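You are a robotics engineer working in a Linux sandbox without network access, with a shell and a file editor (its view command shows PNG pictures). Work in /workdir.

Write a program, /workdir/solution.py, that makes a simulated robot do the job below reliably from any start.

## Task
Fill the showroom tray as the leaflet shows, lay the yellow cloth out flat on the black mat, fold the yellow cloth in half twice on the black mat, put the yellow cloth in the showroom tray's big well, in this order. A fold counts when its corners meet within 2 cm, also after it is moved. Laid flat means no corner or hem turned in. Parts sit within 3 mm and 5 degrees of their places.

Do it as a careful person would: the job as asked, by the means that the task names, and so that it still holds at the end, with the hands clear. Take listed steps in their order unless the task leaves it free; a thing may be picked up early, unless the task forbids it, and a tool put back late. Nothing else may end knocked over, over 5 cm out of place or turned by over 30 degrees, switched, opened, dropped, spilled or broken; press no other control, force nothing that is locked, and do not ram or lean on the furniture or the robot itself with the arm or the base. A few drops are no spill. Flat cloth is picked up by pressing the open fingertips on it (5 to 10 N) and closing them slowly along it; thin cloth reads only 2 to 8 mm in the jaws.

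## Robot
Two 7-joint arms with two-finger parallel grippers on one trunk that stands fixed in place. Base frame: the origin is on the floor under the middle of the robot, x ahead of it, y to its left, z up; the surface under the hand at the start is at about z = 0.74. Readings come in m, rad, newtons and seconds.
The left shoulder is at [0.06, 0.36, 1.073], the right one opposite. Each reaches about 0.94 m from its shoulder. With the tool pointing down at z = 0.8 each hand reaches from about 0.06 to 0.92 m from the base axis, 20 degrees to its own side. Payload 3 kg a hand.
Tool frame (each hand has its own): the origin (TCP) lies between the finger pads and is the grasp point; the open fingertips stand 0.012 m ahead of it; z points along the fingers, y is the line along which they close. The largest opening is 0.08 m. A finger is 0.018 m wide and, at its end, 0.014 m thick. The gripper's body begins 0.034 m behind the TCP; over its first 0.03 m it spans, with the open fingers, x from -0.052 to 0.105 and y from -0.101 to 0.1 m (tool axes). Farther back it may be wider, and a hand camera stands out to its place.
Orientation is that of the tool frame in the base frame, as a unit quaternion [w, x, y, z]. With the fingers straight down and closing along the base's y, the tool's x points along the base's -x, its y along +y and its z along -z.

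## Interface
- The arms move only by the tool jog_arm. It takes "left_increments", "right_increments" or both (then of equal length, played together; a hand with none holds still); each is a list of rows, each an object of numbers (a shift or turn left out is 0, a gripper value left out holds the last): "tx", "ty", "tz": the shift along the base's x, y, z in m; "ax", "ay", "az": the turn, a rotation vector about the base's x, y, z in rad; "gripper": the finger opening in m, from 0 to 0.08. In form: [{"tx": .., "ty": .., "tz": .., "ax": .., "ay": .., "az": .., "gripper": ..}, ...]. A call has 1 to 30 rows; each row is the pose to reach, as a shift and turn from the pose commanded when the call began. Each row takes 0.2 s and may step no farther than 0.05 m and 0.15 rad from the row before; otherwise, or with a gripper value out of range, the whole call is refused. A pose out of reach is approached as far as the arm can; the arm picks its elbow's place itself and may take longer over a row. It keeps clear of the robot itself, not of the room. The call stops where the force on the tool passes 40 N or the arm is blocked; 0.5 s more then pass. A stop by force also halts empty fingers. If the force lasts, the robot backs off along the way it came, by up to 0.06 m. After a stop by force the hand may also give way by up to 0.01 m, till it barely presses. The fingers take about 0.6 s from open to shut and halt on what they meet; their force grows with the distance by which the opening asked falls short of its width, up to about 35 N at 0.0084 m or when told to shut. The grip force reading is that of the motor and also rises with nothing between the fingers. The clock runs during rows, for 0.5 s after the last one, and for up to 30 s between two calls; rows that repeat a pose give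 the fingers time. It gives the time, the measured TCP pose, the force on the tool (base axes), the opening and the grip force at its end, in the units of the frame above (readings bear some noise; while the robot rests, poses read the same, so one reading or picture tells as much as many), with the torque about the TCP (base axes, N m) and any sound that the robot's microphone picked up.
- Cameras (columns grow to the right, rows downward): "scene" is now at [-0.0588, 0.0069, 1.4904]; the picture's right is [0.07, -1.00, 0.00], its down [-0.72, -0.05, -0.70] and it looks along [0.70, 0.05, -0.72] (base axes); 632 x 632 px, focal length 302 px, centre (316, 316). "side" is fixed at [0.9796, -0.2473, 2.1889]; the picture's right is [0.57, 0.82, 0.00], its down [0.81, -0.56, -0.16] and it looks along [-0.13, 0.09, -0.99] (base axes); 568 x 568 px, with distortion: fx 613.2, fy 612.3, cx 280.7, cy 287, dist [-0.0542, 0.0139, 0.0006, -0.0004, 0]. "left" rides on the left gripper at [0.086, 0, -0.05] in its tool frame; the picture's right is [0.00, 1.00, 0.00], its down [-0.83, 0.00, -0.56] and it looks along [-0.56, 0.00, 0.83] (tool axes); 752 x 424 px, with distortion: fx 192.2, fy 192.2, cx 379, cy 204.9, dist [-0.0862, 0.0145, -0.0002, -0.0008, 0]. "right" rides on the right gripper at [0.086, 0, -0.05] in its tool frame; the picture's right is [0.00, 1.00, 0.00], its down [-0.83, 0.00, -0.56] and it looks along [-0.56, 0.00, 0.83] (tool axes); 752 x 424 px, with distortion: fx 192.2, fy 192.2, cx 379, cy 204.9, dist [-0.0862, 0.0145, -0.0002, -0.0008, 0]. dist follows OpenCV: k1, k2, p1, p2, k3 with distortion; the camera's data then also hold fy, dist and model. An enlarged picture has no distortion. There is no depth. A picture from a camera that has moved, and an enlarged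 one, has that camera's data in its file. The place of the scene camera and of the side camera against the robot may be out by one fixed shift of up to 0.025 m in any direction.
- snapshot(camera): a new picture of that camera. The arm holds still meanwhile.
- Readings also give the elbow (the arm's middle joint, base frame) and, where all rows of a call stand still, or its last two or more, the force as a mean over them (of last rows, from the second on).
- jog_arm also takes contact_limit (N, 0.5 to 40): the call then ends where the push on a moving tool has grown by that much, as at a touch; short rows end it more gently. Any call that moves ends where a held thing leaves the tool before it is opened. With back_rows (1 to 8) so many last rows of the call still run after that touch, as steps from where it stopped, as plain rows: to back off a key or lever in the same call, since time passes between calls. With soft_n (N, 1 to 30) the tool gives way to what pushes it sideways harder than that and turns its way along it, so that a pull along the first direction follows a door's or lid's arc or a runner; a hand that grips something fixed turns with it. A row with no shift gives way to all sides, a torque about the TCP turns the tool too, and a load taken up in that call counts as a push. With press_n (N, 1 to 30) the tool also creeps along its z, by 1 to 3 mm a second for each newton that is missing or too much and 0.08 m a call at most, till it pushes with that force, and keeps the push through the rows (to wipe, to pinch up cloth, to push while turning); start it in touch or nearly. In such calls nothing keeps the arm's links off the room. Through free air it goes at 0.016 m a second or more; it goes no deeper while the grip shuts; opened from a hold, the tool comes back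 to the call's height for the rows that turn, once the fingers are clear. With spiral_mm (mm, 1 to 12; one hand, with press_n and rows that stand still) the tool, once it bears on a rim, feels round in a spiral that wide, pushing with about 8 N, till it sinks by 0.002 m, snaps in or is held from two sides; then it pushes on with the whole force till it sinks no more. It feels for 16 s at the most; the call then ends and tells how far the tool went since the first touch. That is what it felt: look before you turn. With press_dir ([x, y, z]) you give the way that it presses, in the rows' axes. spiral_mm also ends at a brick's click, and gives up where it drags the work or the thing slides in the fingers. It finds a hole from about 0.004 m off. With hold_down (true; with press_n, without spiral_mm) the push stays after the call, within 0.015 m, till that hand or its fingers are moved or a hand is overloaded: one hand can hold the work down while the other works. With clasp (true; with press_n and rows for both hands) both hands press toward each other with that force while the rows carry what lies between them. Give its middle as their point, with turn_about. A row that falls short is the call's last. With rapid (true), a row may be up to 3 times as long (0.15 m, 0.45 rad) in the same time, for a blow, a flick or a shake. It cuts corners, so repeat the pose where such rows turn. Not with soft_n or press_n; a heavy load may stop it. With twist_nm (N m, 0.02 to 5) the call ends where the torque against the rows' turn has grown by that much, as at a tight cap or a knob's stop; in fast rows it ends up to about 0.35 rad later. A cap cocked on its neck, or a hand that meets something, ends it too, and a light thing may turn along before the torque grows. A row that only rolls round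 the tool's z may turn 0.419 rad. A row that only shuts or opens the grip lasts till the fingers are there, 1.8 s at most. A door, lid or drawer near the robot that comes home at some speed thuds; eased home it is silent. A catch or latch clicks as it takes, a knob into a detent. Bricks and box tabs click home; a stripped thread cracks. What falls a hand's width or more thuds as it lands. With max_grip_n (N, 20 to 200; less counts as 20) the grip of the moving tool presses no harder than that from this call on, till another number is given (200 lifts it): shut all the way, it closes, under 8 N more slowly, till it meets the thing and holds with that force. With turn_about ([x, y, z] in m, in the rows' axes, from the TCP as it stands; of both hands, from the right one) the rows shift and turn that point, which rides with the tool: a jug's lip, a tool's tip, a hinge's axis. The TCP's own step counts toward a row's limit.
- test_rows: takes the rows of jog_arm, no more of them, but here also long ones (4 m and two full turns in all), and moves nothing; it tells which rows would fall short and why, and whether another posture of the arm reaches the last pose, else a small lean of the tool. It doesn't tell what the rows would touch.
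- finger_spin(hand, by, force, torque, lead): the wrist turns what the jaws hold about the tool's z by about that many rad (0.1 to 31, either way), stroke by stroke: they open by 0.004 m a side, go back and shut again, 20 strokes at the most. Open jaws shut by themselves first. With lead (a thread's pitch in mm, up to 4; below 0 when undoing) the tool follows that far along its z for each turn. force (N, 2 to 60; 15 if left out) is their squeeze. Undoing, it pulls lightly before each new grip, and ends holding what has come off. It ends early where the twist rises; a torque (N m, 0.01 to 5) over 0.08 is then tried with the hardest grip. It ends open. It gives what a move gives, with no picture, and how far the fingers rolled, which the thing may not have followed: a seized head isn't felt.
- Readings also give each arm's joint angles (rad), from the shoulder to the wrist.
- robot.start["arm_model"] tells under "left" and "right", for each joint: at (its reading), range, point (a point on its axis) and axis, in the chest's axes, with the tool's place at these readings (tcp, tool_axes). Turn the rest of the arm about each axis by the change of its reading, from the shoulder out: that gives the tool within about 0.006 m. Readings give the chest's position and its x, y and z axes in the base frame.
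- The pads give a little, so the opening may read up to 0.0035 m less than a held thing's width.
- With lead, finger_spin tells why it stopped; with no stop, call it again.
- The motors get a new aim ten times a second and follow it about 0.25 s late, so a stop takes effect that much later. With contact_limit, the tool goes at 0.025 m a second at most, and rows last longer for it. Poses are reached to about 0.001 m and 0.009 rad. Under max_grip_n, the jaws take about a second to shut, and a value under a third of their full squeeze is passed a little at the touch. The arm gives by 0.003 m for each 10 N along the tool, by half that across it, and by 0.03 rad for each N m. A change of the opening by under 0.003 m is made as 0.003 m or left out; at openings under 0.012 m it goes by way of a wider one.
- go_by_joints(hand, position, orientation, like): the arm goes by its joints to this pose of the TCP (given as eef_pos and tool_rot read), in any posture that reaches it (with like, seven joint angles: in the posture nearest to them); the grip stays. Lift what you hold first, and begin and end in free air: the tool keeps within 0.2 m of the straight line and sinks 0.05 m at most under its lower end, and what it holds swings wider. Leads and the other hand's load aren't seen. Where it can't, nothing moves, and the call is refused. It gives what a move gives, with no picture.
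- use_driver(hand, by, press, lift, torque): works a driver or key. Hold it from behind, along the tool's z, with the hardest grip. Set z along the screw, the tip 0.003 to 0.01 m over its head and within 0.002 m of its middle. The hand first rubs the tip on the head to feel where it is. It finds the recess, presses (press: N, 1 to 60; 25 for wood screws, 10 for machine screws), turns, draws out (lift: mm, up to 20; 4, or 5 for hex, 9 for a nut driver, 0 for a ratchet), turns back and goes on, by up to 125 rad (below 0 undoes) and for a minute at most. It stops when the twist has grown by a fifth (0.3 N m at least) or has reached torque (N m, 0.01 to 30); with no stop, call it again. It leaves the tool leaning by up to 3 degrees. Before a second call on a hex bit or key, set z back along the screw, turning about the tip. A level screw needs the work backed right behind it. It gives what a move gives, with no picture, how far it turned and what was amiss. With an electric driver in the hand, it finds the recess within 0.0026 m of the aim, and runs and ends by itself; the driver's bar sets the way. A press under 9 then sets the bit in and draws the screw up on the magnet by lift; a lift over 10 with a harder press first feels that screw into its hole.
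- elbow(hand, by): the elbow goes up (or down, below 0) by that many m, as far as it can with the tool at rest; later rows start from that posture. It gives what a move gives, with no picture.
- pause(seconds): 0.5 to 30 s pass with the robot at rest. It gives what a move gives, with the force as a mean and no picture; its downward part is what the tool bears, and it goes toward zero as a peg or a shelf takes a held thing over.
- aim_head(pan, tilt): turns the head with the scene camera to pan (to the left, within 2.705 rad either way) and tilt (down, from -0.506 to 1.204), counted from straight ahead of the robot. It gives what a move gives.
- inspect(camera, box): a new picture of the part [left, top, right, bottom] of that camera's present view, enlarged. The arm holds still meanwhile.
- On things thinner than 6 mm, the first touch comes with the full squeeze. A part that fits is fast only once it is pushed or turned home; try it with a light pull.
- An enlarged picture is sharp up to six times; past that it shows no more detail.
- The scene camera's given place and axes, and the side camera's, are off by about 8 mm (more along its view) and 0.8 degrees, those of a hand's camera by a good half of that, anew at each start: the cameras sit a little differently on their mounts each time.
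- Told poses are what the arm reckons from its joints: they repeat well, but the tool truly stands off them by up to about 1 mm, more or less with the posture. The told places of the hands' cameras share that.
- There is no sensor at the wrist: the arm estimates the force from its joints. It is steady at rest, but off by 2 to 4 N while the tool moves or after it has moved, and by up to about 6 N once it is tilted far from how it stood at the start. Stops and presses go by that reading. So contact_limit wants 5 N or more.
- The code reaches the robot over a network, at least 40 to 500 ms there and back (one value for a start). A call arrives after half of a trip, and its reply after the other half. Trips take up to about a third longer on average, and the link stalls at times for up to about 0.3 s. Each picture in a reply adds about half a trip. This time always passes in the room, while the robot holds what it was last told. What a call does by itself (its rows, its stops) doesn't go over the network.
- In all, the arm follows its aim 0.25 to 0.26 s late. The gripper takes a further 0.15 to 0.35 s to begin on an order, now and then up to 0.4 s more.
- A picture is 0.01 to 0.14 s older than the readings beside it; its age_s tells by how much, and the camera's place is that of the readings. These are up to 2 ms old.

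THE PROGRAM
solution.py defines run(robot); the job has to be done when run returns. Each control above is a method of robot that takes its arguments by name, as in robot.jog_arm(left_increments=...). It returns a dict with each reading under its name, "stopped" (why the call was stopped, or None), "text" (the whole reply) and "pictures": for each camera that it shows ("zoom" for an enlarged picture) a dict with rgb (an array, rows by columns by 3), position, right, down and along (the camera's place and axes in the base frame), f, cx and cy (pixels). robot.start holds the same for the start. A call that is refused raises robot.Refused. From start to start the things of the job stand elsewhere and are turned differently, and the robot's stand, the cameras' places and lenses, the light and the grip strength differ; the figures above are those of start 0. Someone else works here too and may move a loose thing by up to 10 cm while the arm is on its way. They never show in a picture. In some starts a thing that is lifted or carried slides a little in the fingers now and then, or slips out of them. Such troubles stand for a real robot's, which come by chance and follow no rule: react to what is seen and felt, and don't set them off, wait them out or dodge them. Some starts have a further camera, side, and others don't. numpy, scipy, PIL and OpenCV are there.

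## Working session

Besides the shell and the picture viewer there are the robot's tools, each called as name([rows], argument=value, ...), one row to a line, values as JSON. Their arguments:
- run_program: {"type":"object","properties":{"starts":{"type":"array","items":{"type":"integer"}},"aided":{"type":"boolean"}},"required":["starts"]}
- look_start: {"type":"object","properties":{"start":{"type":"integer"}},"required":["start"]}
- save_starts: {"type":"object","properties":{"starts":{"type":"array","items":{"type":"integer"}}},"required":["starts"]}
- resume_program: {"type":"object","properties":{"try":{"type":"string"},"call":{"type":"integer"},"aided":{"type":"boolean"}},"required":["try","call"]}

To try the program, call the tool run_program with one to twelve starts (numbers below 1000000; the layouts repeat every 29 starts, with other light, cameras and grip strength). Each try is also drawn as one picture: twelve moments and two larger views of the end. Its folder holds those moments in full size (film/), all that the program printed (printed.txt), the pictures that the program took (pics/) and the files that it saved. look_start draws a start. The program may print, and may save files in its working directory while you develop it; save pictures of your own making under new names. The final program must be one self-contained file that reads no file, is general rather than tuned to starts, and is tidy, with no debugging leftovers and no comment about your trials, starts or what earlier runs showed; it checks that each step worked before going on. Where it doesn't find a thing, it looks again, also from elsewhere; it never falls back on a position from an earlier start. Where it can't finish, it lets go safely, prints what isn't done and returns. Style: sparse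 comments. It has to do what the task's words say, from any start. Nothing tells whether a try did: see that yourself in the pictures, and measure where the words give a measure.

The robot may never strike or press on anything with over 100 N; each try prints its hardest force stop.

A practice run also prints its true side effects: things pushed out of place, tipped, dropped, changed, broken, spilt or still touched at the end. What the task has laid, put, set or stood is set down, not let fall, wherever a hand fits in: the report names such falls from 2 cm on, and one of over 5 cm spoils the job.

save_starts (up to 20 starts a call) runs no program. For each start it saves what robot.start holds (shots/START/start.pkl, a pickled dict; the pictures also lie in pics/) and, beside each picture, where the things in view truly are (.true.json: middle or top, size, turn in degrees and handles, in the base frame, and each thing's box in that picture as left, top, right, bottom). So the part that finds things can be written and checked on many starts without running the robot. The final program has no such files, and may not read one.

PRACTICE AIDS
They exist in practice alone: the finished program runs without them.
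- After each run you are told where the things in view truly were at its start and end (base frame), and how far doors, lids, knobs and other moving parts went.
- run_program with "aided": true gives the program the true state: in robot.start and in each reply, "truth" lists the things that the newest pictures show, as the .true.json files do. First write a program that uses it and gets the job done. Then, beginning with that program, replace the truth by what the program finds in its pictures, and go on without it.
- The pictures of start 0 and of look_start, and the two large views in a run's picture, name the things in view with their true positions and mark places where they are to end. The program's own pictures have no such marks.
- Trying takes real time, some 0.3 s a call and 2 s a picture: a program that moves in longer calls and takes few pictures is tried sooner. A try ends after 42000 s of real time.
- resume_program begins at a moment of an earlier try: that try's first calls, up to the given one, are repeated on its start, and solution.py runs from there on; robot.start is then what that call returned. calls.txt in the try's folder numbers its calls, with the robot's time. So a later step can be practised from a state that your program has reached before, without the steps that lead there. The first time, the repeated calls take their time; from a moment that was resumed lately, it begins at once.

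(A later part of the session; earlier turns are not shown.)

```bash
cd /workdir && wc -l src/*.py && cat src/e_cloth.py
```

```text
   330 src/a_core.py
   464 src/b_see.py
   315 src/c_room.py
   504 src/d_tray.py
   664 src/e_cloth.py
    41 src/f_main.py
  2318 total


# ---------------------------------------------------------------- seeing the cloth

SIDE, CELL, FRINGE = 0.27, 0.001, 0.002
AHEAD, LEFT = np.eye(2)
Tip = collections.namedtuple('Tip', 'pos inward merit index')


class Outline:
    """The rim of the yellow area that a view shows at this height, anticlockwise in steps of a millimetre.

    Its corners are the outermost points near right, far right, far left and near left.
    """

    def __init__(self, view, z, middle):
        grid = mesh(middle - 0.33, middle + 0.33, CELL)
        pixels = view.project(np.dstack([grid, np.full(grid.shape[:2], z)]))
        shown = view.sees(pixels, 1) & (sample(hand_mask(view), pixels) == 0)
        mask = ((sample(tint(view, 'yellow'), pixels) > 0.5) & shown).astype(np.uint8)
        mask = cv2.morphologyEx(mask, cv2.MORPH_CLOSE, np.ones((3, 3), np.uint8))
        rims = cv2.findContours(mask, cv2.RETR_EXTERNAL, cv2.CHAIN_APPROX_NONE)[0]
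        rim = max(rims, key=cv2.contourArea, default=np.zeros((1, 1, 2), np.int32))
        self.z, self.area = z, cv2.contourArea(rim) * CELL ** 2
        self.found = self.area > 0.004
        if not self.found:
            return
        self.middle = grid[cv2.drawContours(0 * mask, [rim], 0, 1, cv2.FILLED) > 0].mean(0)
        self.whole = ndimage.binary_erosion(shown, iterations=3)[rim[:, 0, 1], rim[:, 0, 0]].mean() > 0.98
        loop = grid[rim[:, 0, 1], rim[:, 0, 0]][np.arange(-1, len(rim))]
        run = np.r_[0, np.cumsum(np.linalg.norm(np.diff(ndimage.gaussian_filter1d(loop, 1, axis=0), axis=0), axis=1))]
        self.points = np.stack([np.interp(np.arange(0, run[-1], CELL), run, loop[:, k]) for k in range(2)], -1)
        self.tips = [self.tip(view, k) for k in self.bends()]
        axis = along(wrap(math.radians(cv2.minAreaRect((self.points / CELL).astype(np.float32))[2]), QUARTER))
        self.corners = np.array([self.points[np.argmax(self.points @ (ahead * axis + left * perp(axis)))]
                                 for ahead, left in ((-1, -1), (1, -1), (1, 1), (-1, 1))])
        hems = np.roll(self.corners, -1, axis=0) - self.corners
        depth = np.min([(self.points - a) @ perp(unit(hem)) for a, hem in zip(self.corners, hems)], axis=0)
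        self.sides, self.dent, self.bulge = np.linalg.norm(hems, axis=1), depth.max(), -depth.min()
        self.diagonals = np.linalg.norm(self.corners[:2] - self.corners[2:], axis=1)
        self.across = unit(hems[1] - hems[3])
        self.ahead = -perp(self.across)

    def stretch(self, first, last):
        return self.points[np.arange(first, last + 1) % len(self.points)]

    def bends(self):
        back, ahead = (np.roll(self.points, n, axis=0) - self.points for n in (14, -14))
        turn = np.arctan2(ahead[:, 0] * back[:, 1] - ahead[:, 1] * back[:, 0], -(ahead * back).sum(1))
        return np.flatnonzero((turn > 0.5) & (turn == ndimage.maximum_filter1d(turn, 25, mode='wrap')))

    def tip(self, view, k):
        """A bend of the rim, with a merit that tells how much it looks like one of the cloth's own corners."""
        sides, rough = [], 0.0
        for points in (self.stretch(k + 3, k + 28), self.stretch(k - 28, k - 3)):
            _, spread, axes = np.linalg.svd(points - points.mean(0))
            sides.append(axes[0] * np.sign(axes[0] @ (points.mean(0) - self.points[k])))
            rough += spread[1] / 5
        blunt = math.acos(np.clip(sides[0] @ sides[1], -1, 1)) - QUARTER
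        patch = self.points[k] + lattice(*[np.linspace(0.006, 0.036, 11)] * 2) @ np.array(sides)
        light = sample(cv2.blur(view.rgb[..., 0], (3, 3)), view.project(np.c_[patch, np.full(len(patch), self.z)]))
        shade = light.std() / max(light.mean(), 1)
        merit = math.exp(-(blunt / (0.5 if blunt > 0 else 1.0)) ** 2 - (rough / 0.004) ** 2 - (shade / 0.12) ** 2)
        return Tip(self.points[k], unit(sides[0] + sides[1]), merit, k)

    def edge_point(self, direction, start=None):
        """Where a line from the middle leaves the cloth in this direction."""
        offsets = self.points - (self.middle if start is None else start)
        return self.points[np.argmax(offsets @ direction - 30 * np.abs(offsets @ perp(direction)))] - FRINGE * direction

    def foothold(self, direction):
        """A spot far out in this direction, and an opening, at which both fingertips stand well on the cloth."""
        rim = self.points.astype(np.float32)
        for opening, ahead in itertools.product((0.07, 0.04, 0.01), np.arange(0.2, -0.01, -0.005)):
            spot, aside = self.middle + ahead * direction, (opening / 2 + 0.007) * perp(direction)
            if all(cv2.pointPolygonTest(rim, tuple(map(float, tip)), True) > 0.02 for tip in (spot - aside, spot + aside)):
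                break
        return spot, opening


def front_edge(view, mat, table):
    """How far ahead the table begins: at the first big change of colour on this side of the mat."""
    grid = mesh(mat.pos[:2] - [MAT.half[0] + 0.15, 0.15], mat.pos[:2] + [-MAT.half[0] - 0.012, 0.15], 0.002)[::-1]
    pixels = view.project(np.dstack([grid, np.full(grid.shape[:2], table)]))
    colours = sample(view.rgb, pixels).astype(float)
    clear = view.sees(pixels, 1) & (sample(hand_mask(view), pixels) == 0) & (sample(tint(view, 'yellow'), pixels) < 0.1)
    clear &= clear[:5].all(0)
    change = np.linalg.norm(colours - np.median(colours[:5], axis=0), axis=-1)
    steps = np.flatnonzero((((change > 35) & clear).sum(1) > 0.6 * clear.sum(1)) & (clear.sum(1) > 15))
    return [grid[step, 0, 0] for step in steps[:1]]


# ---------------------------------------------------------------- handling the cloth

SPLAY = 0.28  # by which hands that work side by side lean apart
LEVEL = np.array([0, -1.5, 0])  # the tilt that points the fingers ahead
CLAMP = np.array([-QUARTER, -SPLAY, 0])  # the right hand's angles before that tilt
WAY_IN = (0.035, 0.07, 0.16, 0), (0.045, 0.07, 0.14, 0.5), (0.045, 0.06, 0.11, 1), (0.045, 0.015, -0.007, 1), (0, 0, -0.007, 1)
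PACKET_OVER = 0.042  # how far the packet's corners hang over the table's edge to be clamped


class Hands:
    """Moves with cloth in the fingers. A grip is the fingertips' offset from the held middle, and the hand's angles."""

    def __init__(self, room):
        self.room, self.rig = room, room.rig
        self.surface, self.push = room.mat.pos[2], 0
        self.bench = np.array([room.mat.pos[0] - 0.05, max(0.03, room.tray.pos[1] + 0.27)])

    def toe(self, arm, spot, yaw, pitches):
        """The pose with the fingertips' lowest edge on this spot, at the first of these pitches in reach."""
        for pitch in pitches:
            toe = tool_rot([yaw, pitch, 0]) @ [-0.009 * np.sign(pitch), 0, TIP]
            pose = arm.unwrap(np.r_[at(spot, self.surface + 0.001) - toe, yaw, pitch, 0])
            if min(arm.slack([pose, raised(pose, 0.05)])) > 0.008:
                return pose
        return None

    def held(self, grips, middle, rise, tilt=0 * UP):
        """Poses for these grips; a hand leans toward its shoulder as far as it must to get there."""
        poses = {}
        for arm, (offset, angles) in grips.items():
            point, axis = at(middle + offset, self.surface + rise), at(perp(along(arm.azimuth(middle + offset))), 0)
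            for lean in np.arange(0, 0.31 + min(3 * rise, 0.4), 0.05):
                rot = rot_vec(-lean * axis) @ rot_vec(tilt) @ tool_rot(angles)
                poses[arm] = np.r_[point - TIP * rot[:, 2], tool_angles(rot, angles[0])]
                if arm.slack(poses[arm]) > 0.015:
                    break
        return poses

    def fits(self, poses):
        return all(pose is not None and arm.slack(pose) > 0.005 and
                   min(self.room.gaps(arm, raised(pose, 0.004), 0.04, self.room.parts).values()) > 0
                   for arm, pose in poses.items())

    def grips(self, arms):
        """The held middle and the grips, as the hands stand."""
        tips = {arm: (arm.pos + TIP * arm.rot[:, 2])[:2] for arm in arms}
        middle = np.mean(list(tips.values()), axis=0)
        return middle, {arm: (tips[arm] - middle, arm.angles.copy()) for arm in arms}

    @staticmethod
    def turned(grips, by):
        return {arm: (rot_z(by)[:2, :2] @ offset, angles + [by, 0, 0]) for arm, (offset, angles) in grips.items()}

    def rise(self, arms, by=0.1):
        return self.rig.go({arm: [raised(arm.pose, min(by, 0.02)), raised(arm.pose, by)] for arm in arms}, speed=0.1)

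    def withdraw(self):
        """Bring both hands up and well apart."""
        rig = self.rig
        low = [arm for arm in rig.arms if arm.pos[2] < self.surface + 0.1]
        if low:
            self.rise(low)
        line = (rig.left.pos - rig.right.pos)[:2]
        if line[1] < 0.3:
            rig.go({arm: [moved(arm.pose, arm.side * (0.02 * unit(line) + aside * LEFT), aside / 5) for aside in (0, 0.12)]
                    for arm in rig.arms})

    def approach(self, poses, opening):
        """Bring the open hands over these poses; tell whether they got there."""
        room, rig = self.room, self.rig
        self.withdraw()
        for arm in rig.arms:
            if arm not in poses:
                room.park(arm)
        for arm, pose in poses.items():
            if not room.travel(arm, moved(pose, arm.side * 0.12 * LEFT * (len(poses) - 1), 0.13), opening):
                return False
        return rig.go({arm: [raised(pose, 0.06)] for arm, pose in poses.items()}, opening=opening)

    def land(self, poses, force):
        """Press the fingertips down with this force, over and above what the arms read in free air."""
        if not self.rig.go({arm: [raised(pose, 0.006)] for arm, pose in poses.items()}, speed=0.07):
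            return False
        self.push = force + float(np.clip(max(arm.read('ft_force')[2] for arm in poses), 0, 5))
        for _ in range(3):
            self.press(poses, [next(iter(poses)).opening] * 5)
            note('landed', self.push, poses)
            if min(arm.read('ft_force')[2] for arm in poses) > self.push - 2.5:
                break
        return not self.rig.last['stopped']

    def jaws(self, arms, openings, shift=0 * UP, **options):
        rows = [dict(zip(('gripper', 'tx', 'ty', 'tz'), map(float, (opening, *(shift * k / len(openings))))))
                for k, opening in enumerate(openings, 1)]
        for arm in arms:
            arm.opening = float(openings[-1])
        return self.rig.jog(dict.fromkeys(arms, rows), max_grip_n=200, **options)

    def press(self, arms, openings):
        return self.jaws(arms, openings, press_n=self.push, press_dir=[0, 0, -1])

    def rub(self, arm, *shifts):
        """Move the landed fingertips slowly along, pressing."""
        return arm.go(*[moved(arm.pose, shift) for shift in shifts], speed=0.025, press_n=self.push, press_dir=[0, 0, -1])

    def shut(self, arms):
        """Close the landed fingers slowly, and lift them clear."""
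        if self.press(arms, np.r_[np.arange(next(iter(arms)).opening, 0, -0.005)[1:], 0, 0, 0])['stopped']:
            self.press(arms, [0] * 4)
        self.rise(arms, 0.012)
        note('pinched', *[arm.width for arm in arms])

    def pinch(self, poses, toward=None):
        """Gather the top layer between the fingertips; a hand that misses tries again, a little toward that point."""
        empty, opening = poses, 0.04
        if not self.approach(poses, opening):
            return False
        for force in (5.5, 7.5, 9):
            if not self.land(empty, force):
                break
            self.shut(empty)
            empty = {arm: pose if toward is None else moved(pose, 0.012 * unit(toward - pose[:2]))
                     for arm, pose in empty.items() if not self.holds(arm)}
            if not empty:
                return True
            for arm in empty:
                arm.grip(opening)
        self.let_go(poses)
        return False

    @staticmethod
    def holds(arm):
        return 0.0008 < arm.width < 0.02

    def let_go(self, arms):
        self.jaws(arms, np.maximum((0.012, 0.02, 0.025, 0.025, 0.025), max(arm.opening for arm in arms)))
        self.rise(arms, 0.05)
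        self.rig.go({arm: [raised(arm.pose, 0.05)] for arm in arms}, speed=0.05, opening=0.08)

    def carry(self, grips, *place, **options):
        """Take the held cloth to this middle, rise and tilt; if that fails, put it down."""
        poses = self.held(grips, *place)
        for _ in range(3):
            self.rig.go({arm: [pose] for arm, pose in poses.items()}, **options)
            if not all(map(self.holds, grips)):
                break
            if 'contact_limit' in options or all(norm(arm.pos - pose[:3]) < 0.015 for arm, pose in poses.items()):
                return True
            if not any(arm.lost for arm in grips):
                break
        note('carry failed', self.rig.last['stopped'], *[arm.width for arm in grips])
        self.put_down(list(grips))
        return False

    def put_down(self, arms):
        """Feel the way down to the free part of the table with whatever is still held, and let go."""
        if any(map(self.holds, arms)):
            middle = self.grips(arms)[0]
            shift, drop = np.maximum(self.bench - middle, (-1, 0)), self.surface + 0.05 - min(arm.pos[2] for arm in arms)
            lift = (0.25 + drop) * (self.room.off_tray(middle) < 0.05)
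            for step in (at(0 * shift, lift), at(shift + 0.04 * AHEAD, 0), at(-0.12 * AHEAD, drop - lift)):
                self.rig.go({arm: [arm.pose + np.r_[step, 0, 0, 0]] for arm in arms}, speed=0.05, contact_limit=12)
        self.let_go(arms)

    def lay(self, grips, end, way, length, tilt):
        """Lay the hanging cloth out behind the hands, which go that way to the end."""
        tilt = tilt * at(perp(way), 0)
        return self.carry(grips, end - (length + 0.04) * way, length + 0.01, tilt, speed=0.15) and \
            self.carry(grips, end - 0.04 * way, 0.022, tilt / 2, speed=0.11) and self.carry(grips, end, 0.009, speed=0.06)

    def follow(self, grips, origin, way, *path):
        """Carry the cloth through these steps: distance that way from the origin, rise, and tilt of the hands."""
        return all(self.carry(grips, origin + ahead * way, rise, tilt * at(perp(way), 0), speed=0.08) for ahead, rise, tilt in path)

    def clamp(self, spot):
        """Take all layers that overhang the table's edge here between the level fingers of the right hand."""
        arm, brink = self.rig.right, np.array([self.room.front - 0.003, spot[1]])
        way_in = [self.held({arm: (-np.array(short), CLAMP)}, brink, rise, tilt * LEVEL)[arm] for *short, rise, tilt in WAY_IN]
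        if arm.go(*way_in[:-1], speed=0.12, opening=0.08) and arm.go(way_in[-1], speed=0.04, contact_limit=12):
            note('open', self)
            # The lower finger draws back as it rises, so that it lifts the drooping corners without turning them under.
< truncated lines 282-419 >
...ps, pull the cloth taut between them and lay it out."""
        rig, arms, choice = self.rig, self.rig.arms, self.choose(cloth)
        if choice is None or len(self.areas) > 1 and max(self.areas[-2:] + [cloth.area]) < 0.5 * SIDE ** 2:
            return self.fetch(cloth)
        merit, spots, way, shift = choice
        note('pair', round(merit, 2), *spots, way, shift)
        if shift.any():
            return self.move(cloth, shift)
        if not self.pinch(self.stance(spots), toward=cloth.middle):
            return self.missed.extend(spots)
        middle, grips = self.grips(arms)

        def apart(width, spacing):
            return {arm: (arm.side * spacing / 2 * LEFT, np.array([arm.side * QUARTER, -0.3 * (width < 0.19), 0]))
                    for arm in arms}

        width = 2 * norm(grips[rig.left][0]) - 0.003
        self.areas.append(cloth.area)
        self.where, self.rucks, self.missed, self.moves = self.bench, [], [], 0
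        if not (self.carry(grips, middle, 0.12, speed=0.15) and self.carry(apart(width, width), self.bench, 0.3) and
                self.carry(apart(width, 0.36), self.bench, 0.3, speed=0.025, contact_limit=5)):
            return None
        width = 2 * norm(self.grips(arms)[1][rig.left][0]) - 0.008
        length, area = self.hanging(self.bench, 0.3)
        note('taut', round(width, 3), round(length, 3), round(area / SIDE ** 2, 2))
        grips = apart(width, width)
        # Held by a whole hem, it is let go over the table's edge, where the pinched rucks fall open.
        self.over_edge = not self.over_edge and way < 0 and 0.2 < width < SIDE and area > 0.68 * SIDE ** 2 and length > 0.19
        if self.over_edge:
            end, way, tilt = np.array([self.room.front - 0.03, self.home[1]]), -AHEAD, 0.6
        else:
            ends = [np.array([self.room.front + ahead, self.bench[1] + max(0, width / 2 - 0.13)]) for ahead in np.arange(0.3, 0.23, -0.01)]
            end, way, tilt = next((end for end in ends if self.fits(self.held(grips, end, 0.009))), ends[-1]), AHEAD, 0
            self.rucks = [end + offset for offset, _ in grips.values()]
        self.where = end - 0.11 * way
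        if self.lay(grips, end, way, np.clip(length, 0.21, 0.25), tilt):
            self.let_go(arms)
        return None

    def smooth(self, cloth):
        """Stroke a curled corner out while the other hand holds the cloth down."""
        curled = np.argmin(np.linalg.norm(cloth.corners - cloth.middle, axis=1))
        way = unit(cloth.middle - cloth.corners[curled - 2])
        order = 1 if way[1] < 0 else -1
        holder, hand = self.rig.arms[::order]
        spots, strokes = cloth.middle + np.outer((-0.01, 0.125), way)[::order], np.outer((0, 0.075), way)[::order]
        poses = self.stance(spots, strokes)
        if poses is None:
            aside = next((aside for aside in (0.06, 0.1, 0.14) if self.stance(spots - 0.7 * aside * LEFT, strokes)), None)
            return self.move(cloth, -aside * LEFT) if aside and cloth.middle[1] - aside > self.bench[1] else self.spread(cloth)
        self.over_edge = False
        if self.approach(poses, 0) and self.land({holder: poses[holder]}, 11):
            self.rig.jog({holder: [{'tx': 0.0}] * 2}, press_n=self.push, press_dir=[0, 0, -1], hold_down=True)
            if self.land({hand: poses[hand]}, 3):
                self.rub(hand, strokes.sum(0))
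        for arm in (hand, holder):
            self.rise([arm], 0.04)
        return None

    def move(self, cloth, shift):
        """Draw the whole cloth along by its leading side."""
        self.moves += 1
        if self.moves < 6 and self.slide(*cloth.foothold(unit(shift)), shift):
            self.where, self.rucks = cloth.middle + shift, [ruck + shift for ruck in self.rucks]
        else:
            self.fetch(cloth)

    def fetch(self, cloth):
        """Lift the cloth by one tip, so that its folds fall open, and lay it out where both hands get at it."""
        tips = [(tip.merit, tip.pos + 0.026 * tip.inward) for tip in cloth.tips] + [(0, cloth.middle)]
        tips.sort(key=lambda tip: sum(norm(tip[1] - other) < 0.03 for other in self.missed) - tip[0])
        arms = self.rig.arms[::1 if cloth.middle[1] > self.bench[1] - 0.08 else -1]
        for (_, spot), arm, turn in itertools.product(tips, arms, (0, 0.8, 1.6, 2.4)):
            square = heading(spot - cloth.middle) + turn
            pose = self.toe(arm, spot, square, (0, 0.3, 0.6))
            if pose is not None:
                pose[2] += self.room.floor(spot) - self.room.table
            if self.fits({arm: pose}):
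                break
        else:
            raise Trouble('the cloth is out of reach')
        note('fetch', arm.name, spot)
        if not self.pinch({arm: pose}, toward=cloth.middle):
            return self.missed.append(spot)
        middle, grips = self.grips([arm])
        end = np.array([self.room.front + 0.13, self.bench[1] + 0.185 + 0.035 * arm.side])
        upright = {arm: (0 * end, arm.angles * [1, 0, 0])}
        upright[arm][1][0] = arm.azimuth(end) + arm.side * np.clip(arm.side * (arm.angles[0] - arm.azimuth(middle)), 1, 4)
        self.where, self.rucks, self.missed, self.areas, self.moves = end - 0.18 * LEFT, [end], [], [], 0
        if self.carry(grips, middle, 0.2, speed=0.12) and self.carry(grips, end - 0.37 * LEFT, 0.38, speed=0.15) and \
                self.lay(upright, end, LEFT, 0.33, 0):
            self.let_go([arm])
        return None

    # -- folding

    def fold_once(self, cloth):
        """Lift the flat cloth by the middles of its side hems, and lay it down doubled."""
        across, poses = cloth.across, {}
        for arm, middle in zip(self.rig.arms, (cloth.corners[2:].mean(0), cloth.corners[:2].mean(0))):
            spot = cloth.edge_point(arm.side * across, middle) - arm.side * 0.008 * across
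            spot += perp(across) * ((middle - spot) @ perp(across))
            poses[arm] = self.toe(arm, spot, heading(arm.side * across), (0, -0.15, -0.3, -0.35))
        if not self.fits(poses):
            return self.move(cloth, self.home - 0.025 * AHEAD - cloth.middle)
        if not self.pinch(poses):
            return None
        middle, grips = self.grips(poses)
        square, brink = self.turned(grips, QUARTER - heading(across)), self.room.front - 0.035 - self.home[0]
        self.where = self.home
        self.over_edge = self.laid = self.folded = self.moves = False
        # Drawn up over the table's edge, the two layers lie down without a tuck.
        if self.carry(grips, middle, 0.145, speed=0.12) and \
                self.follow(square, self.home, AHEAD, (brink, 0.145, 0), (brink, 0.05, 0.15), (-0.04, 0.022, 0.3), (0, 0.009, 0.3)):
            self.rig.pause(1.5)
            self.take_end(square)
        return None

    def take_end(self, grips):
        """Lay the strip with its left corners over the table's edge, and bring the right hand round to those."""
        room, (left, right), way = self.room, self.rig.arms, along(QUARTER / 2)
        corner = np.array([room.front - 0.032, max(0.08, room.tray.pos[1] + 0.395)])
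        end = corner + 0.122 * way - SIDE / 2 * perp(way)
        for share in np.linspace(0, 1, 4):
            slant = self.turned(grips, share * heading(way))
            slant[left] = slant[left][0] * (1 - 0.04 * share), np.array([QUARTER, -SPLAY, 0])
            if not self.carry(slant, (1 - share) * (self.home - 0.07 * AHEAD) + share * (end - 0.25 * way), 0.14, speed=0.1):
                return
        self.where = end - SIDE / 4 * way
        if not self.follow(slant, end, way, (-0.13, 0.095, 0.1), (-0.035, 0.03, 0.15), (0, 0.011, 0.1)):
            return
        self.let_go([right])
        over = self.held({right: (0 * way, CLAMP)}, corner - [0, 0.065], 0.16)[right]
        right.go(level(right.pose, over[2]), over)
        for _ in range(2):
            strip = Outline(right.camera.zoom(cube(at(corner + 0.05 * AHEAD, self.surface), [0.07, 0.1, 0])), self.surface, corner)
            if not strip.found:
                break
            a, b = (strip.edge_point(side * LEFT, np.array([room.front + 0.004, corner[1]])) for side in (1, -1))
            corner = (a + b) / 2 + perp(a - b) / 2 + 0.004 * LEFT
            note('corner', LAST[0], corner, corner)
            if self.clamp(np.array([room.front - 0.006, corner[1]])):
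                middle, grips = self.hoist([left, right], 0.26)
                return grips and self.fold_again(grips, corner - middle, -perp(way))
        self.let_go([left])

    def lying_corner(self, arm, near, outward):
        """The corner of the cloth on the mat that lies farthest out this way, as this hand sees it."""
        grid = mesh(near - 0.05, near + 0.05, CELL)
        points = np.dstack([grid, np.full(grid.shape[:2], self.surface + 0.002)])
        view = arm.camera.zoom(points)
        cloth = grid[ndimage.binary_opening(sample(tint(view, 'yellow'), view.project(points)) > 0.5)]
        out = cloth @ outward
        corner = cloth[out > out.max() - 0.006].mean(0) + 0.004 * outward if len(cloth) else near
        note('corner', view, near, corner)
        return corner

    def fold_again(self, grips, corner, length):
        """Draw the hanging strip's free end over the table's edge onto the mat, and bring the held end down onto it.

        The held corner's offset and the strip's lengthwise direction are those at which it was taken.
        """
        way, start = along(-0.33), np.maximum(self.room.mat.pos[:2] - MAT.half[:2] + [0.035, 0.14], 0.14)
        self.where = start + 0.07 * way
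        if not self.follow(self.turned(grips, heading(way) - heading(length)), start, way, (-0.135, 0.26, 0), (-0.135, 0.035, 0),
                           (0.08, 0.035, 0), (0.175, 0.12, 0), (0.115, 0.117, 0)):
            return
        left, right = (self.lying_corner(arm, start + 0.025 * way + arm.side * SIDE / 4 * perp(way), unit(arm.side * perp(way) - way)) for arm in grips)
        way = unit(way - 2 * perp(unit(left - right)))
        turn = heading(way) - heading(length) + 0.06
        note('turn', heading(way), corner)
        if self.follow(self.turned(grips, turn), right - rot_z(turn)[:2, :2] @ (corner + 0.003 * LEFT), way, (0.025, 0.045, -0.1), (0.006, 0.016, -0.15)):
            self.unclamp(grips, -along(turn))
            self.folds = 2

    def shove(self, cloth, by):
        """Push the packet this much nearer to the table's edge; the fingers lean over its fold, so that it can't buckle."""
        arm, way = self.rig.left, unit(cloth.ahead + AHEAD)
        spot = cloth.edge_point(way, cloth.middle - 0.01 * LEFT) + 0.03 * way
        poses = {arm: self.toe(arm, spot, max(-0.4, arm.azimuth(spot) - 0.25), [0.65])}
        if self.fits(poses) and self.approach(poses, 0.07) and self.land(poses, 4):
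            start = raised(arm.pose, 0.0015)
            arm.go(start, moved(start, -(by / way[0] + 0.034) * way), speed=0.03)
            note('shoved', self)
            arm.go(raised(arm.pose, 0.004), moved(arm.pose, 0.03 * way, 0.008), speed=0.03)
            self.where = cloth.middle - by * way

    def loose_corner(self, cloth):
        """Where the packet's four corners would be if they didn't droop over the table's edge."""
        hem = cloth.edge_point(-LEFT, np.maximum(cloth.corners[0] + 0.015 * AHEAD, (self.room.front + 0.004, -1)))
        way = unit(hem - cloth.corners[1] - 0.1 * unit(cloth.corners[2] - cloth.corners[3]))
        return hem + way * ((cloth.corners[3] - hem) @ way)

    def stow(self, cloth, corner):
        """Take the packet by its four corners where they overhang, and lay it out in the big well."""
        room, arm, way = self.room, self.rig.right, along(self.room.tray.yaw + 0.72)
        spot = np.minimum(corner + 0.031 * unit(cloth.corners[2] - corner), (room.front - 0.006, 1))
        grips = {arm: (0 * way, np.array([heading(way) - QUARTER, max(heading(cloth.middle - spot) - SPLAY, -0.2), 0]))}
        note('stow', spot, grips[arm][1])
        if self.approach(self.held({arm: (0 * way, CLAMP)}, spot - WAY_IN[0][:2], 0.1), 0.08) and self.clamp(spot) and \
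                self.hoist([arm], 0.21, min(0, 0.17 - spot[1]))[1]:
            self.where = room.tray.pos[:2]
            if self.follow(grips, self.where, way, (-0.11, 0.21, 0), (-0.11, 0.18, 0), (-0.07, 0.148, 0.1),
                           (0.027, 0.045, 0.2), (0.052, 0.02, 0.2)):
                self.unclamp([arm], way, 0.01)

    # -- the whole

    @staticmethod
    def measures(cloth, side, short, long, dent, bulge):
        """Whether the cloth lies as a neat square of this size."""
        return side - short < cloth.sides.min() and cloth.sides.max() < side + long and cloth.dent < dent and cloth.bulge < bulge

    def flat(self, cloth):
        return self.measures(cloth, SIDE, 0.012, 0.02, 0.008, 0.02) and cloth.diagonals.min() > 0.372 and \
            cloth.area > SIDE ** 2 and abs(heading(cloth.ahead)) < 0.3

    def on_mat(self, cloth):
        return self.room.off_mat(cloth.points).max() < 0.008 * bool(self.folds)

    def in_well(self, cloth):
        tray = self.room.tray
        return rim_distance((cloth.points - tray.pos[:2]) @ tray.rot[:2, :2], (0.087, 0.089), 0).max() < 0.01

    def finish(self):
        for _ in range(100):
            cloth = self.look()
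            if self.folds == 2 and self.measures(cloth, SIDE / 2, 0.02 + 0.015 * self.folded, 0.018, 0.008, 0.016):
                if self.in_well(cloth):
                    return
                self.folded = self.folded or self.on_mat(cloth)
                if self.folded and self.moves < 5 and self.room.off_mat(cloth.middle) < 0.03:
                    corner = self.loose_corner(cloth)
                    short = min(PACKET_OVER + corner[0], cloth.middle[0] - 0.04) - self.room.front
                    self.moves += 1
                    if short < 0.015:
                        self.stow(cloth, corner)
                    else:
                        self.shove(cloth, short + 0.01 * (self.moves > 2))
                    continue
            self.folds, self.laid = 0, self.flat(cloth) and (self.laid or self.on_mat(cloth))
            if self.room.off_tray(cloth.points).min() < 0:
                self.fetch(cloth)
            elif cloth.points[:, 0].min() < self.room.front + 0.004:
                self.move(cloth, max(0.06, self.home[0] + SIDE / 2 - cloth.edge_point(AHEAD)[0]) * AHEAD)
            elif self.over_edge and cloth.area > 0.95 * SIDE ** 2 and cloth.diagonals.min() < 0.372:
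                self.smooth(cloth)
            elif not self.flat(cloth):
                self.spread(cloth)
            elif not self.laid:
                self.move(cloth, self.room.mat.pos[:2] - MAT.half[:2] + 0.012 - cloth.points.min(0))
            else:
                self.fold_once(cloth)
        raise Trouble('the cloth would not come right')
```

```bash
cd /workdir && sed -n 278,422p src/e_cloth.py
```

```text
                return True
        arm.grip(0.08)
        arm.go(*[pose for pose in way_in[-2::-1] if pose[2] > arm.pos[2] - 0.02], speed=0.12)
        return False

    def hoist(self, arms, rise, aside=0.0):
        """Lift the clamped cloth, and turn the right hand's fingers down on the way; tell the held middle and the grips."""
        (middle, grips), right = self.grips(arms), self.rig.right
        for ahead, up, tilt in ((0.01, 0.05, 1), (0.06, 0.12, 0.5), (0.1, rise, 0)):
            grips[right] = grips[right][0], tool_angles(rot_vec(tilt * LEVEL) @ tool_rot(CLAMP), CLAMP[0])
            if not self.carry(grips, middle + [ahead, aside * (1 - tilt) ** 3], up, speed=0.07):
                return middle, None
        return middle, grips

    def unclamp(self, arms, way, stroke=0.0):
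        """Let go so that the clamped flap falls that way, pat it down, and stroke its upper layers out this far."""
        right = self.rig.right
        flap = moved(right.pose, 0.018 * way, -0.004)
        self.jaws(arms, (0.012, 0.02, 0.03, 0.03, 0.03))
        note('open', self)
        self.rig.go({arm: [moved(arm.pose, ahead * way * (arm is right), up) for ahead, up in ((0.015, 0.01), (0.035, 0.05))]
                     for arm in arms}, speed=0.04)
        note('open', self)
        self.rig.go({arm: [raised(flap, 0.054) if arm is right else moved(arm.pose, 0.04 * LEFT)] for arm in arms}, speed=0.04, opening=0)
        self.land({right: flap}, 4)
        note('open', self)
        if stroke:
            self.rub(right, stroke * way)
        right.go(raised(right.pose, 0.05), speed=0.05)
        self.jaws(arms, [0.08])

    def slide(self, spot, opening, shift):
        """Draw the cloth along under the open fingertips."""
        for pitch, arm, turn in itertools.product((0, 0.15, 0.3, 0.45, 0.6), self.rig.arms, (0, math.pi)):
            start, end = (self.toe(arm, p, heading(shift) + turn, [pitch]) for p in (spot, spot + shift + 0.008 * unit(shift)))
            if self.fits({arm: start}) and self.fits({arm: end}) and abs(start[3] - end[3]) < 1:
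                if not (self.approach({arm: start}, opening) and self.land({arm: start}, 4.5)):
                    return False
                self.rub(arm, shift + 0.008 * unit(shift), shift)
                return self.rise([arm], 0.06)
        return False


class Folder(Hands):
    def __init__(self, room):
        super().__init__(room)
        self.where, self.home = room.mat.pos[:2], room.mat.pos[:2] - [0.03, 0.033]
        self.rucks, self.missed, self.areas = [], [], []
        self.folds = self.moves = 0
        self.over_edge = self.laid = self.folded = False
        self.chance = np.random.default_rng(0)

    # -- looking

    def view_of(self, spot):
        """A picture from straight above, clear of the fingers."""
        room, rig = self.room, self.rig
        arm = rig.left if spot[1] > room.tray.pos[1] + 0.2 else rig.right
        self.withdraw()
        room.park(rig.other(arm))
        yaw = arm.azimuth(spot)
        eye = at(spot - 0.1 * along(yaw), self.surface + 0.35)
        room.travel(arm, np.r_[eye - tool_rot([yaw, 0.6, 0]) @ LENS_PLACE, yaw, 0.6, 0], 0.08)
        return arm.camera.zoom(cube(at(spot, self.surface), [0.24, 0.24, 0]))

    def look(self):
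        room = self.room
        for self.where in (self.where, room.mat.pos[:2], self.bench, room.tray.pos[:2]):
            for _ in range(3):
                view = self.view_of(self.where)
                cloth = Outline(view, room.floor(self.where) + 0.004, self.where)
                room.fronts += front_edge(view, room.mat, room.table)
                if not cloth.found:
                    break
                off, self.where = norm(cloth.middle - self.where), cloth.middle
                if cloth.whole and off < 0.1:
                    break
            if cloth.found:
                note('look', cloth, self)
                return cloth
        raise Trouble('the cloth was not found')

    def hanging(self, middle, rise):
        """The length and the area of the cloth as it hangs from the hands, seen from the head."""
        points = lattice([middle[0]], middle[1] + np.arange(-0.2, 0.2, 0.004), self.surface + np.arange(rise, 0, -0.004))
        view = self.rig.head.zoom(points)
        mask = sample(tint(view, 'yellow'), view.project(points)).reshape(100, -1) > 0.5
        note('hanging', view)
        return 0.004 * np.sum(mask.sum(0) > 10), 0.004 ** 2 * mask.sum()

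    # -- laying it flat

    def pairs(self, cloth):
        """Ways to take two tips of the cloth: (merit, spots for the left and the right hand, side that they lie on)."""
        for a, b in itertools.permutations(cloth.tips, 2):
            line, span = unit(a.pos - b.pos), norm(a.pos - b.pos)
            way = np.sign((cloth.middle - a.pos) @ perp(line))
            spots = np.array([tip.pos + 0.024 * tip.inward + 0.008 * way * perp(line) for tip in (a, b)])
            if norm(spots[0] - spots[1]) < 0.095 or abs(wrap(heading(spots[0] - spots[1]) - 1.75)) > 1.15:
                continue
            first, last = (a.index, b.index)[::-int(way)]
            between = cloth.stretch(first, last + len(cloth.points) * (last < first))
            notch = np.max((between - a.pos) @ perp(line) * way)
            spoilt = sum(norm(spot - other) < 0.035 for spot in spots for other in self.rucks + self.missed)
            hem = math.exp(-((len(between) * CELL - SIDE) / 0.035) ** 2) * (cloth.area > 0.4 * SIDE ** 2)
            merit = a.merit + b.merit + (1 + hem) * math.sqrt(a.merit * b.merit) + min(span, SIDE) + 0.5 * hem - \
                25 * notch - 0.5 * (way > 0) - 0.4 * spoilt - 3 * (span > 0.3 and cloth.area > 0.7 * SIDE ** 2)
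            yield merit + self.chance.normal(0, 0.2 * (len(self.areas) > 4)), spots, way

    def stance(self, spots, strokes=np.zeros((2, 2))):
        """Poses of both hands on these spots, back to back and with room for these strokes, if there are any."""
        line = spots[0] - spots[1]
        for skew in (0, -0.25, 0.25, -0.5, 0.5, -0.7, 0.7):
            yaw, room = heading(line) + skew, norm(line) * math.cos(skew)
            poses = {arm: self.toe(arm, spot, yaw + math.pi * (arm.side < 0), (0, -0.15, -0.3)[2 * (room < 0.19):])
                     for arm, spot in zip(self.rig.arms, spots)}
            if room > 0.094 and abs(wrap(yaw - 1.75)) < 1 and self.fits(poses) and \
                    self.fits({arm: moved(poses[arm], stroke) for arm, stroke in zip(poses, strokes) if stroke.any()}):
                return poses
        return None

    def choose(self, cloth):
        """The best pair of tips, with the shift that first brings it within reach."""
        options = []
        for merit, spots, way in sorted(self.pairs(cloth), key=lambda pair: -pair[0])[:8]:
            toward = self.bench - spots.mean(0)
            shifts = [size * unit(toward) for size in np.r_[0, np.arange(0.04, norm(toward) + 0.04, 0.03)]]
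            shift = next((shift for shift in shifts if self.stance(spots + 0.7 * shift)), None)
            if shift is not None:
                options.append((merit - 0.5 * (1 + self.moves) ** 2 * shift.any(), spots, way, shift))
        return max(options, key=lambda option: option[0], default=None)

    def spread(self, cloth):
        """Take two tips, pull the cloth taut between them and lay it out."""
        rig, arms, choice = self.rig, self.rig.arms, self.choose(cloth)
        if choice is None or len(self.areas) > 1 and max(self.areas[-2:] + [cloth.area]) < 0.5 * SIDE ** 2:
            return self.fetch(cloth)
        merit, spots, way, shift = choice
        note('pair', round(merit, 2), *spots, way, shift)
        if shift.any():
            return self.move(cloth, shift)
        if not self.pinch(self.stance(spots), toward=cloth.middle):
            return self.missed.extend(spots)
        middle, grips = self.grips(arms)
```

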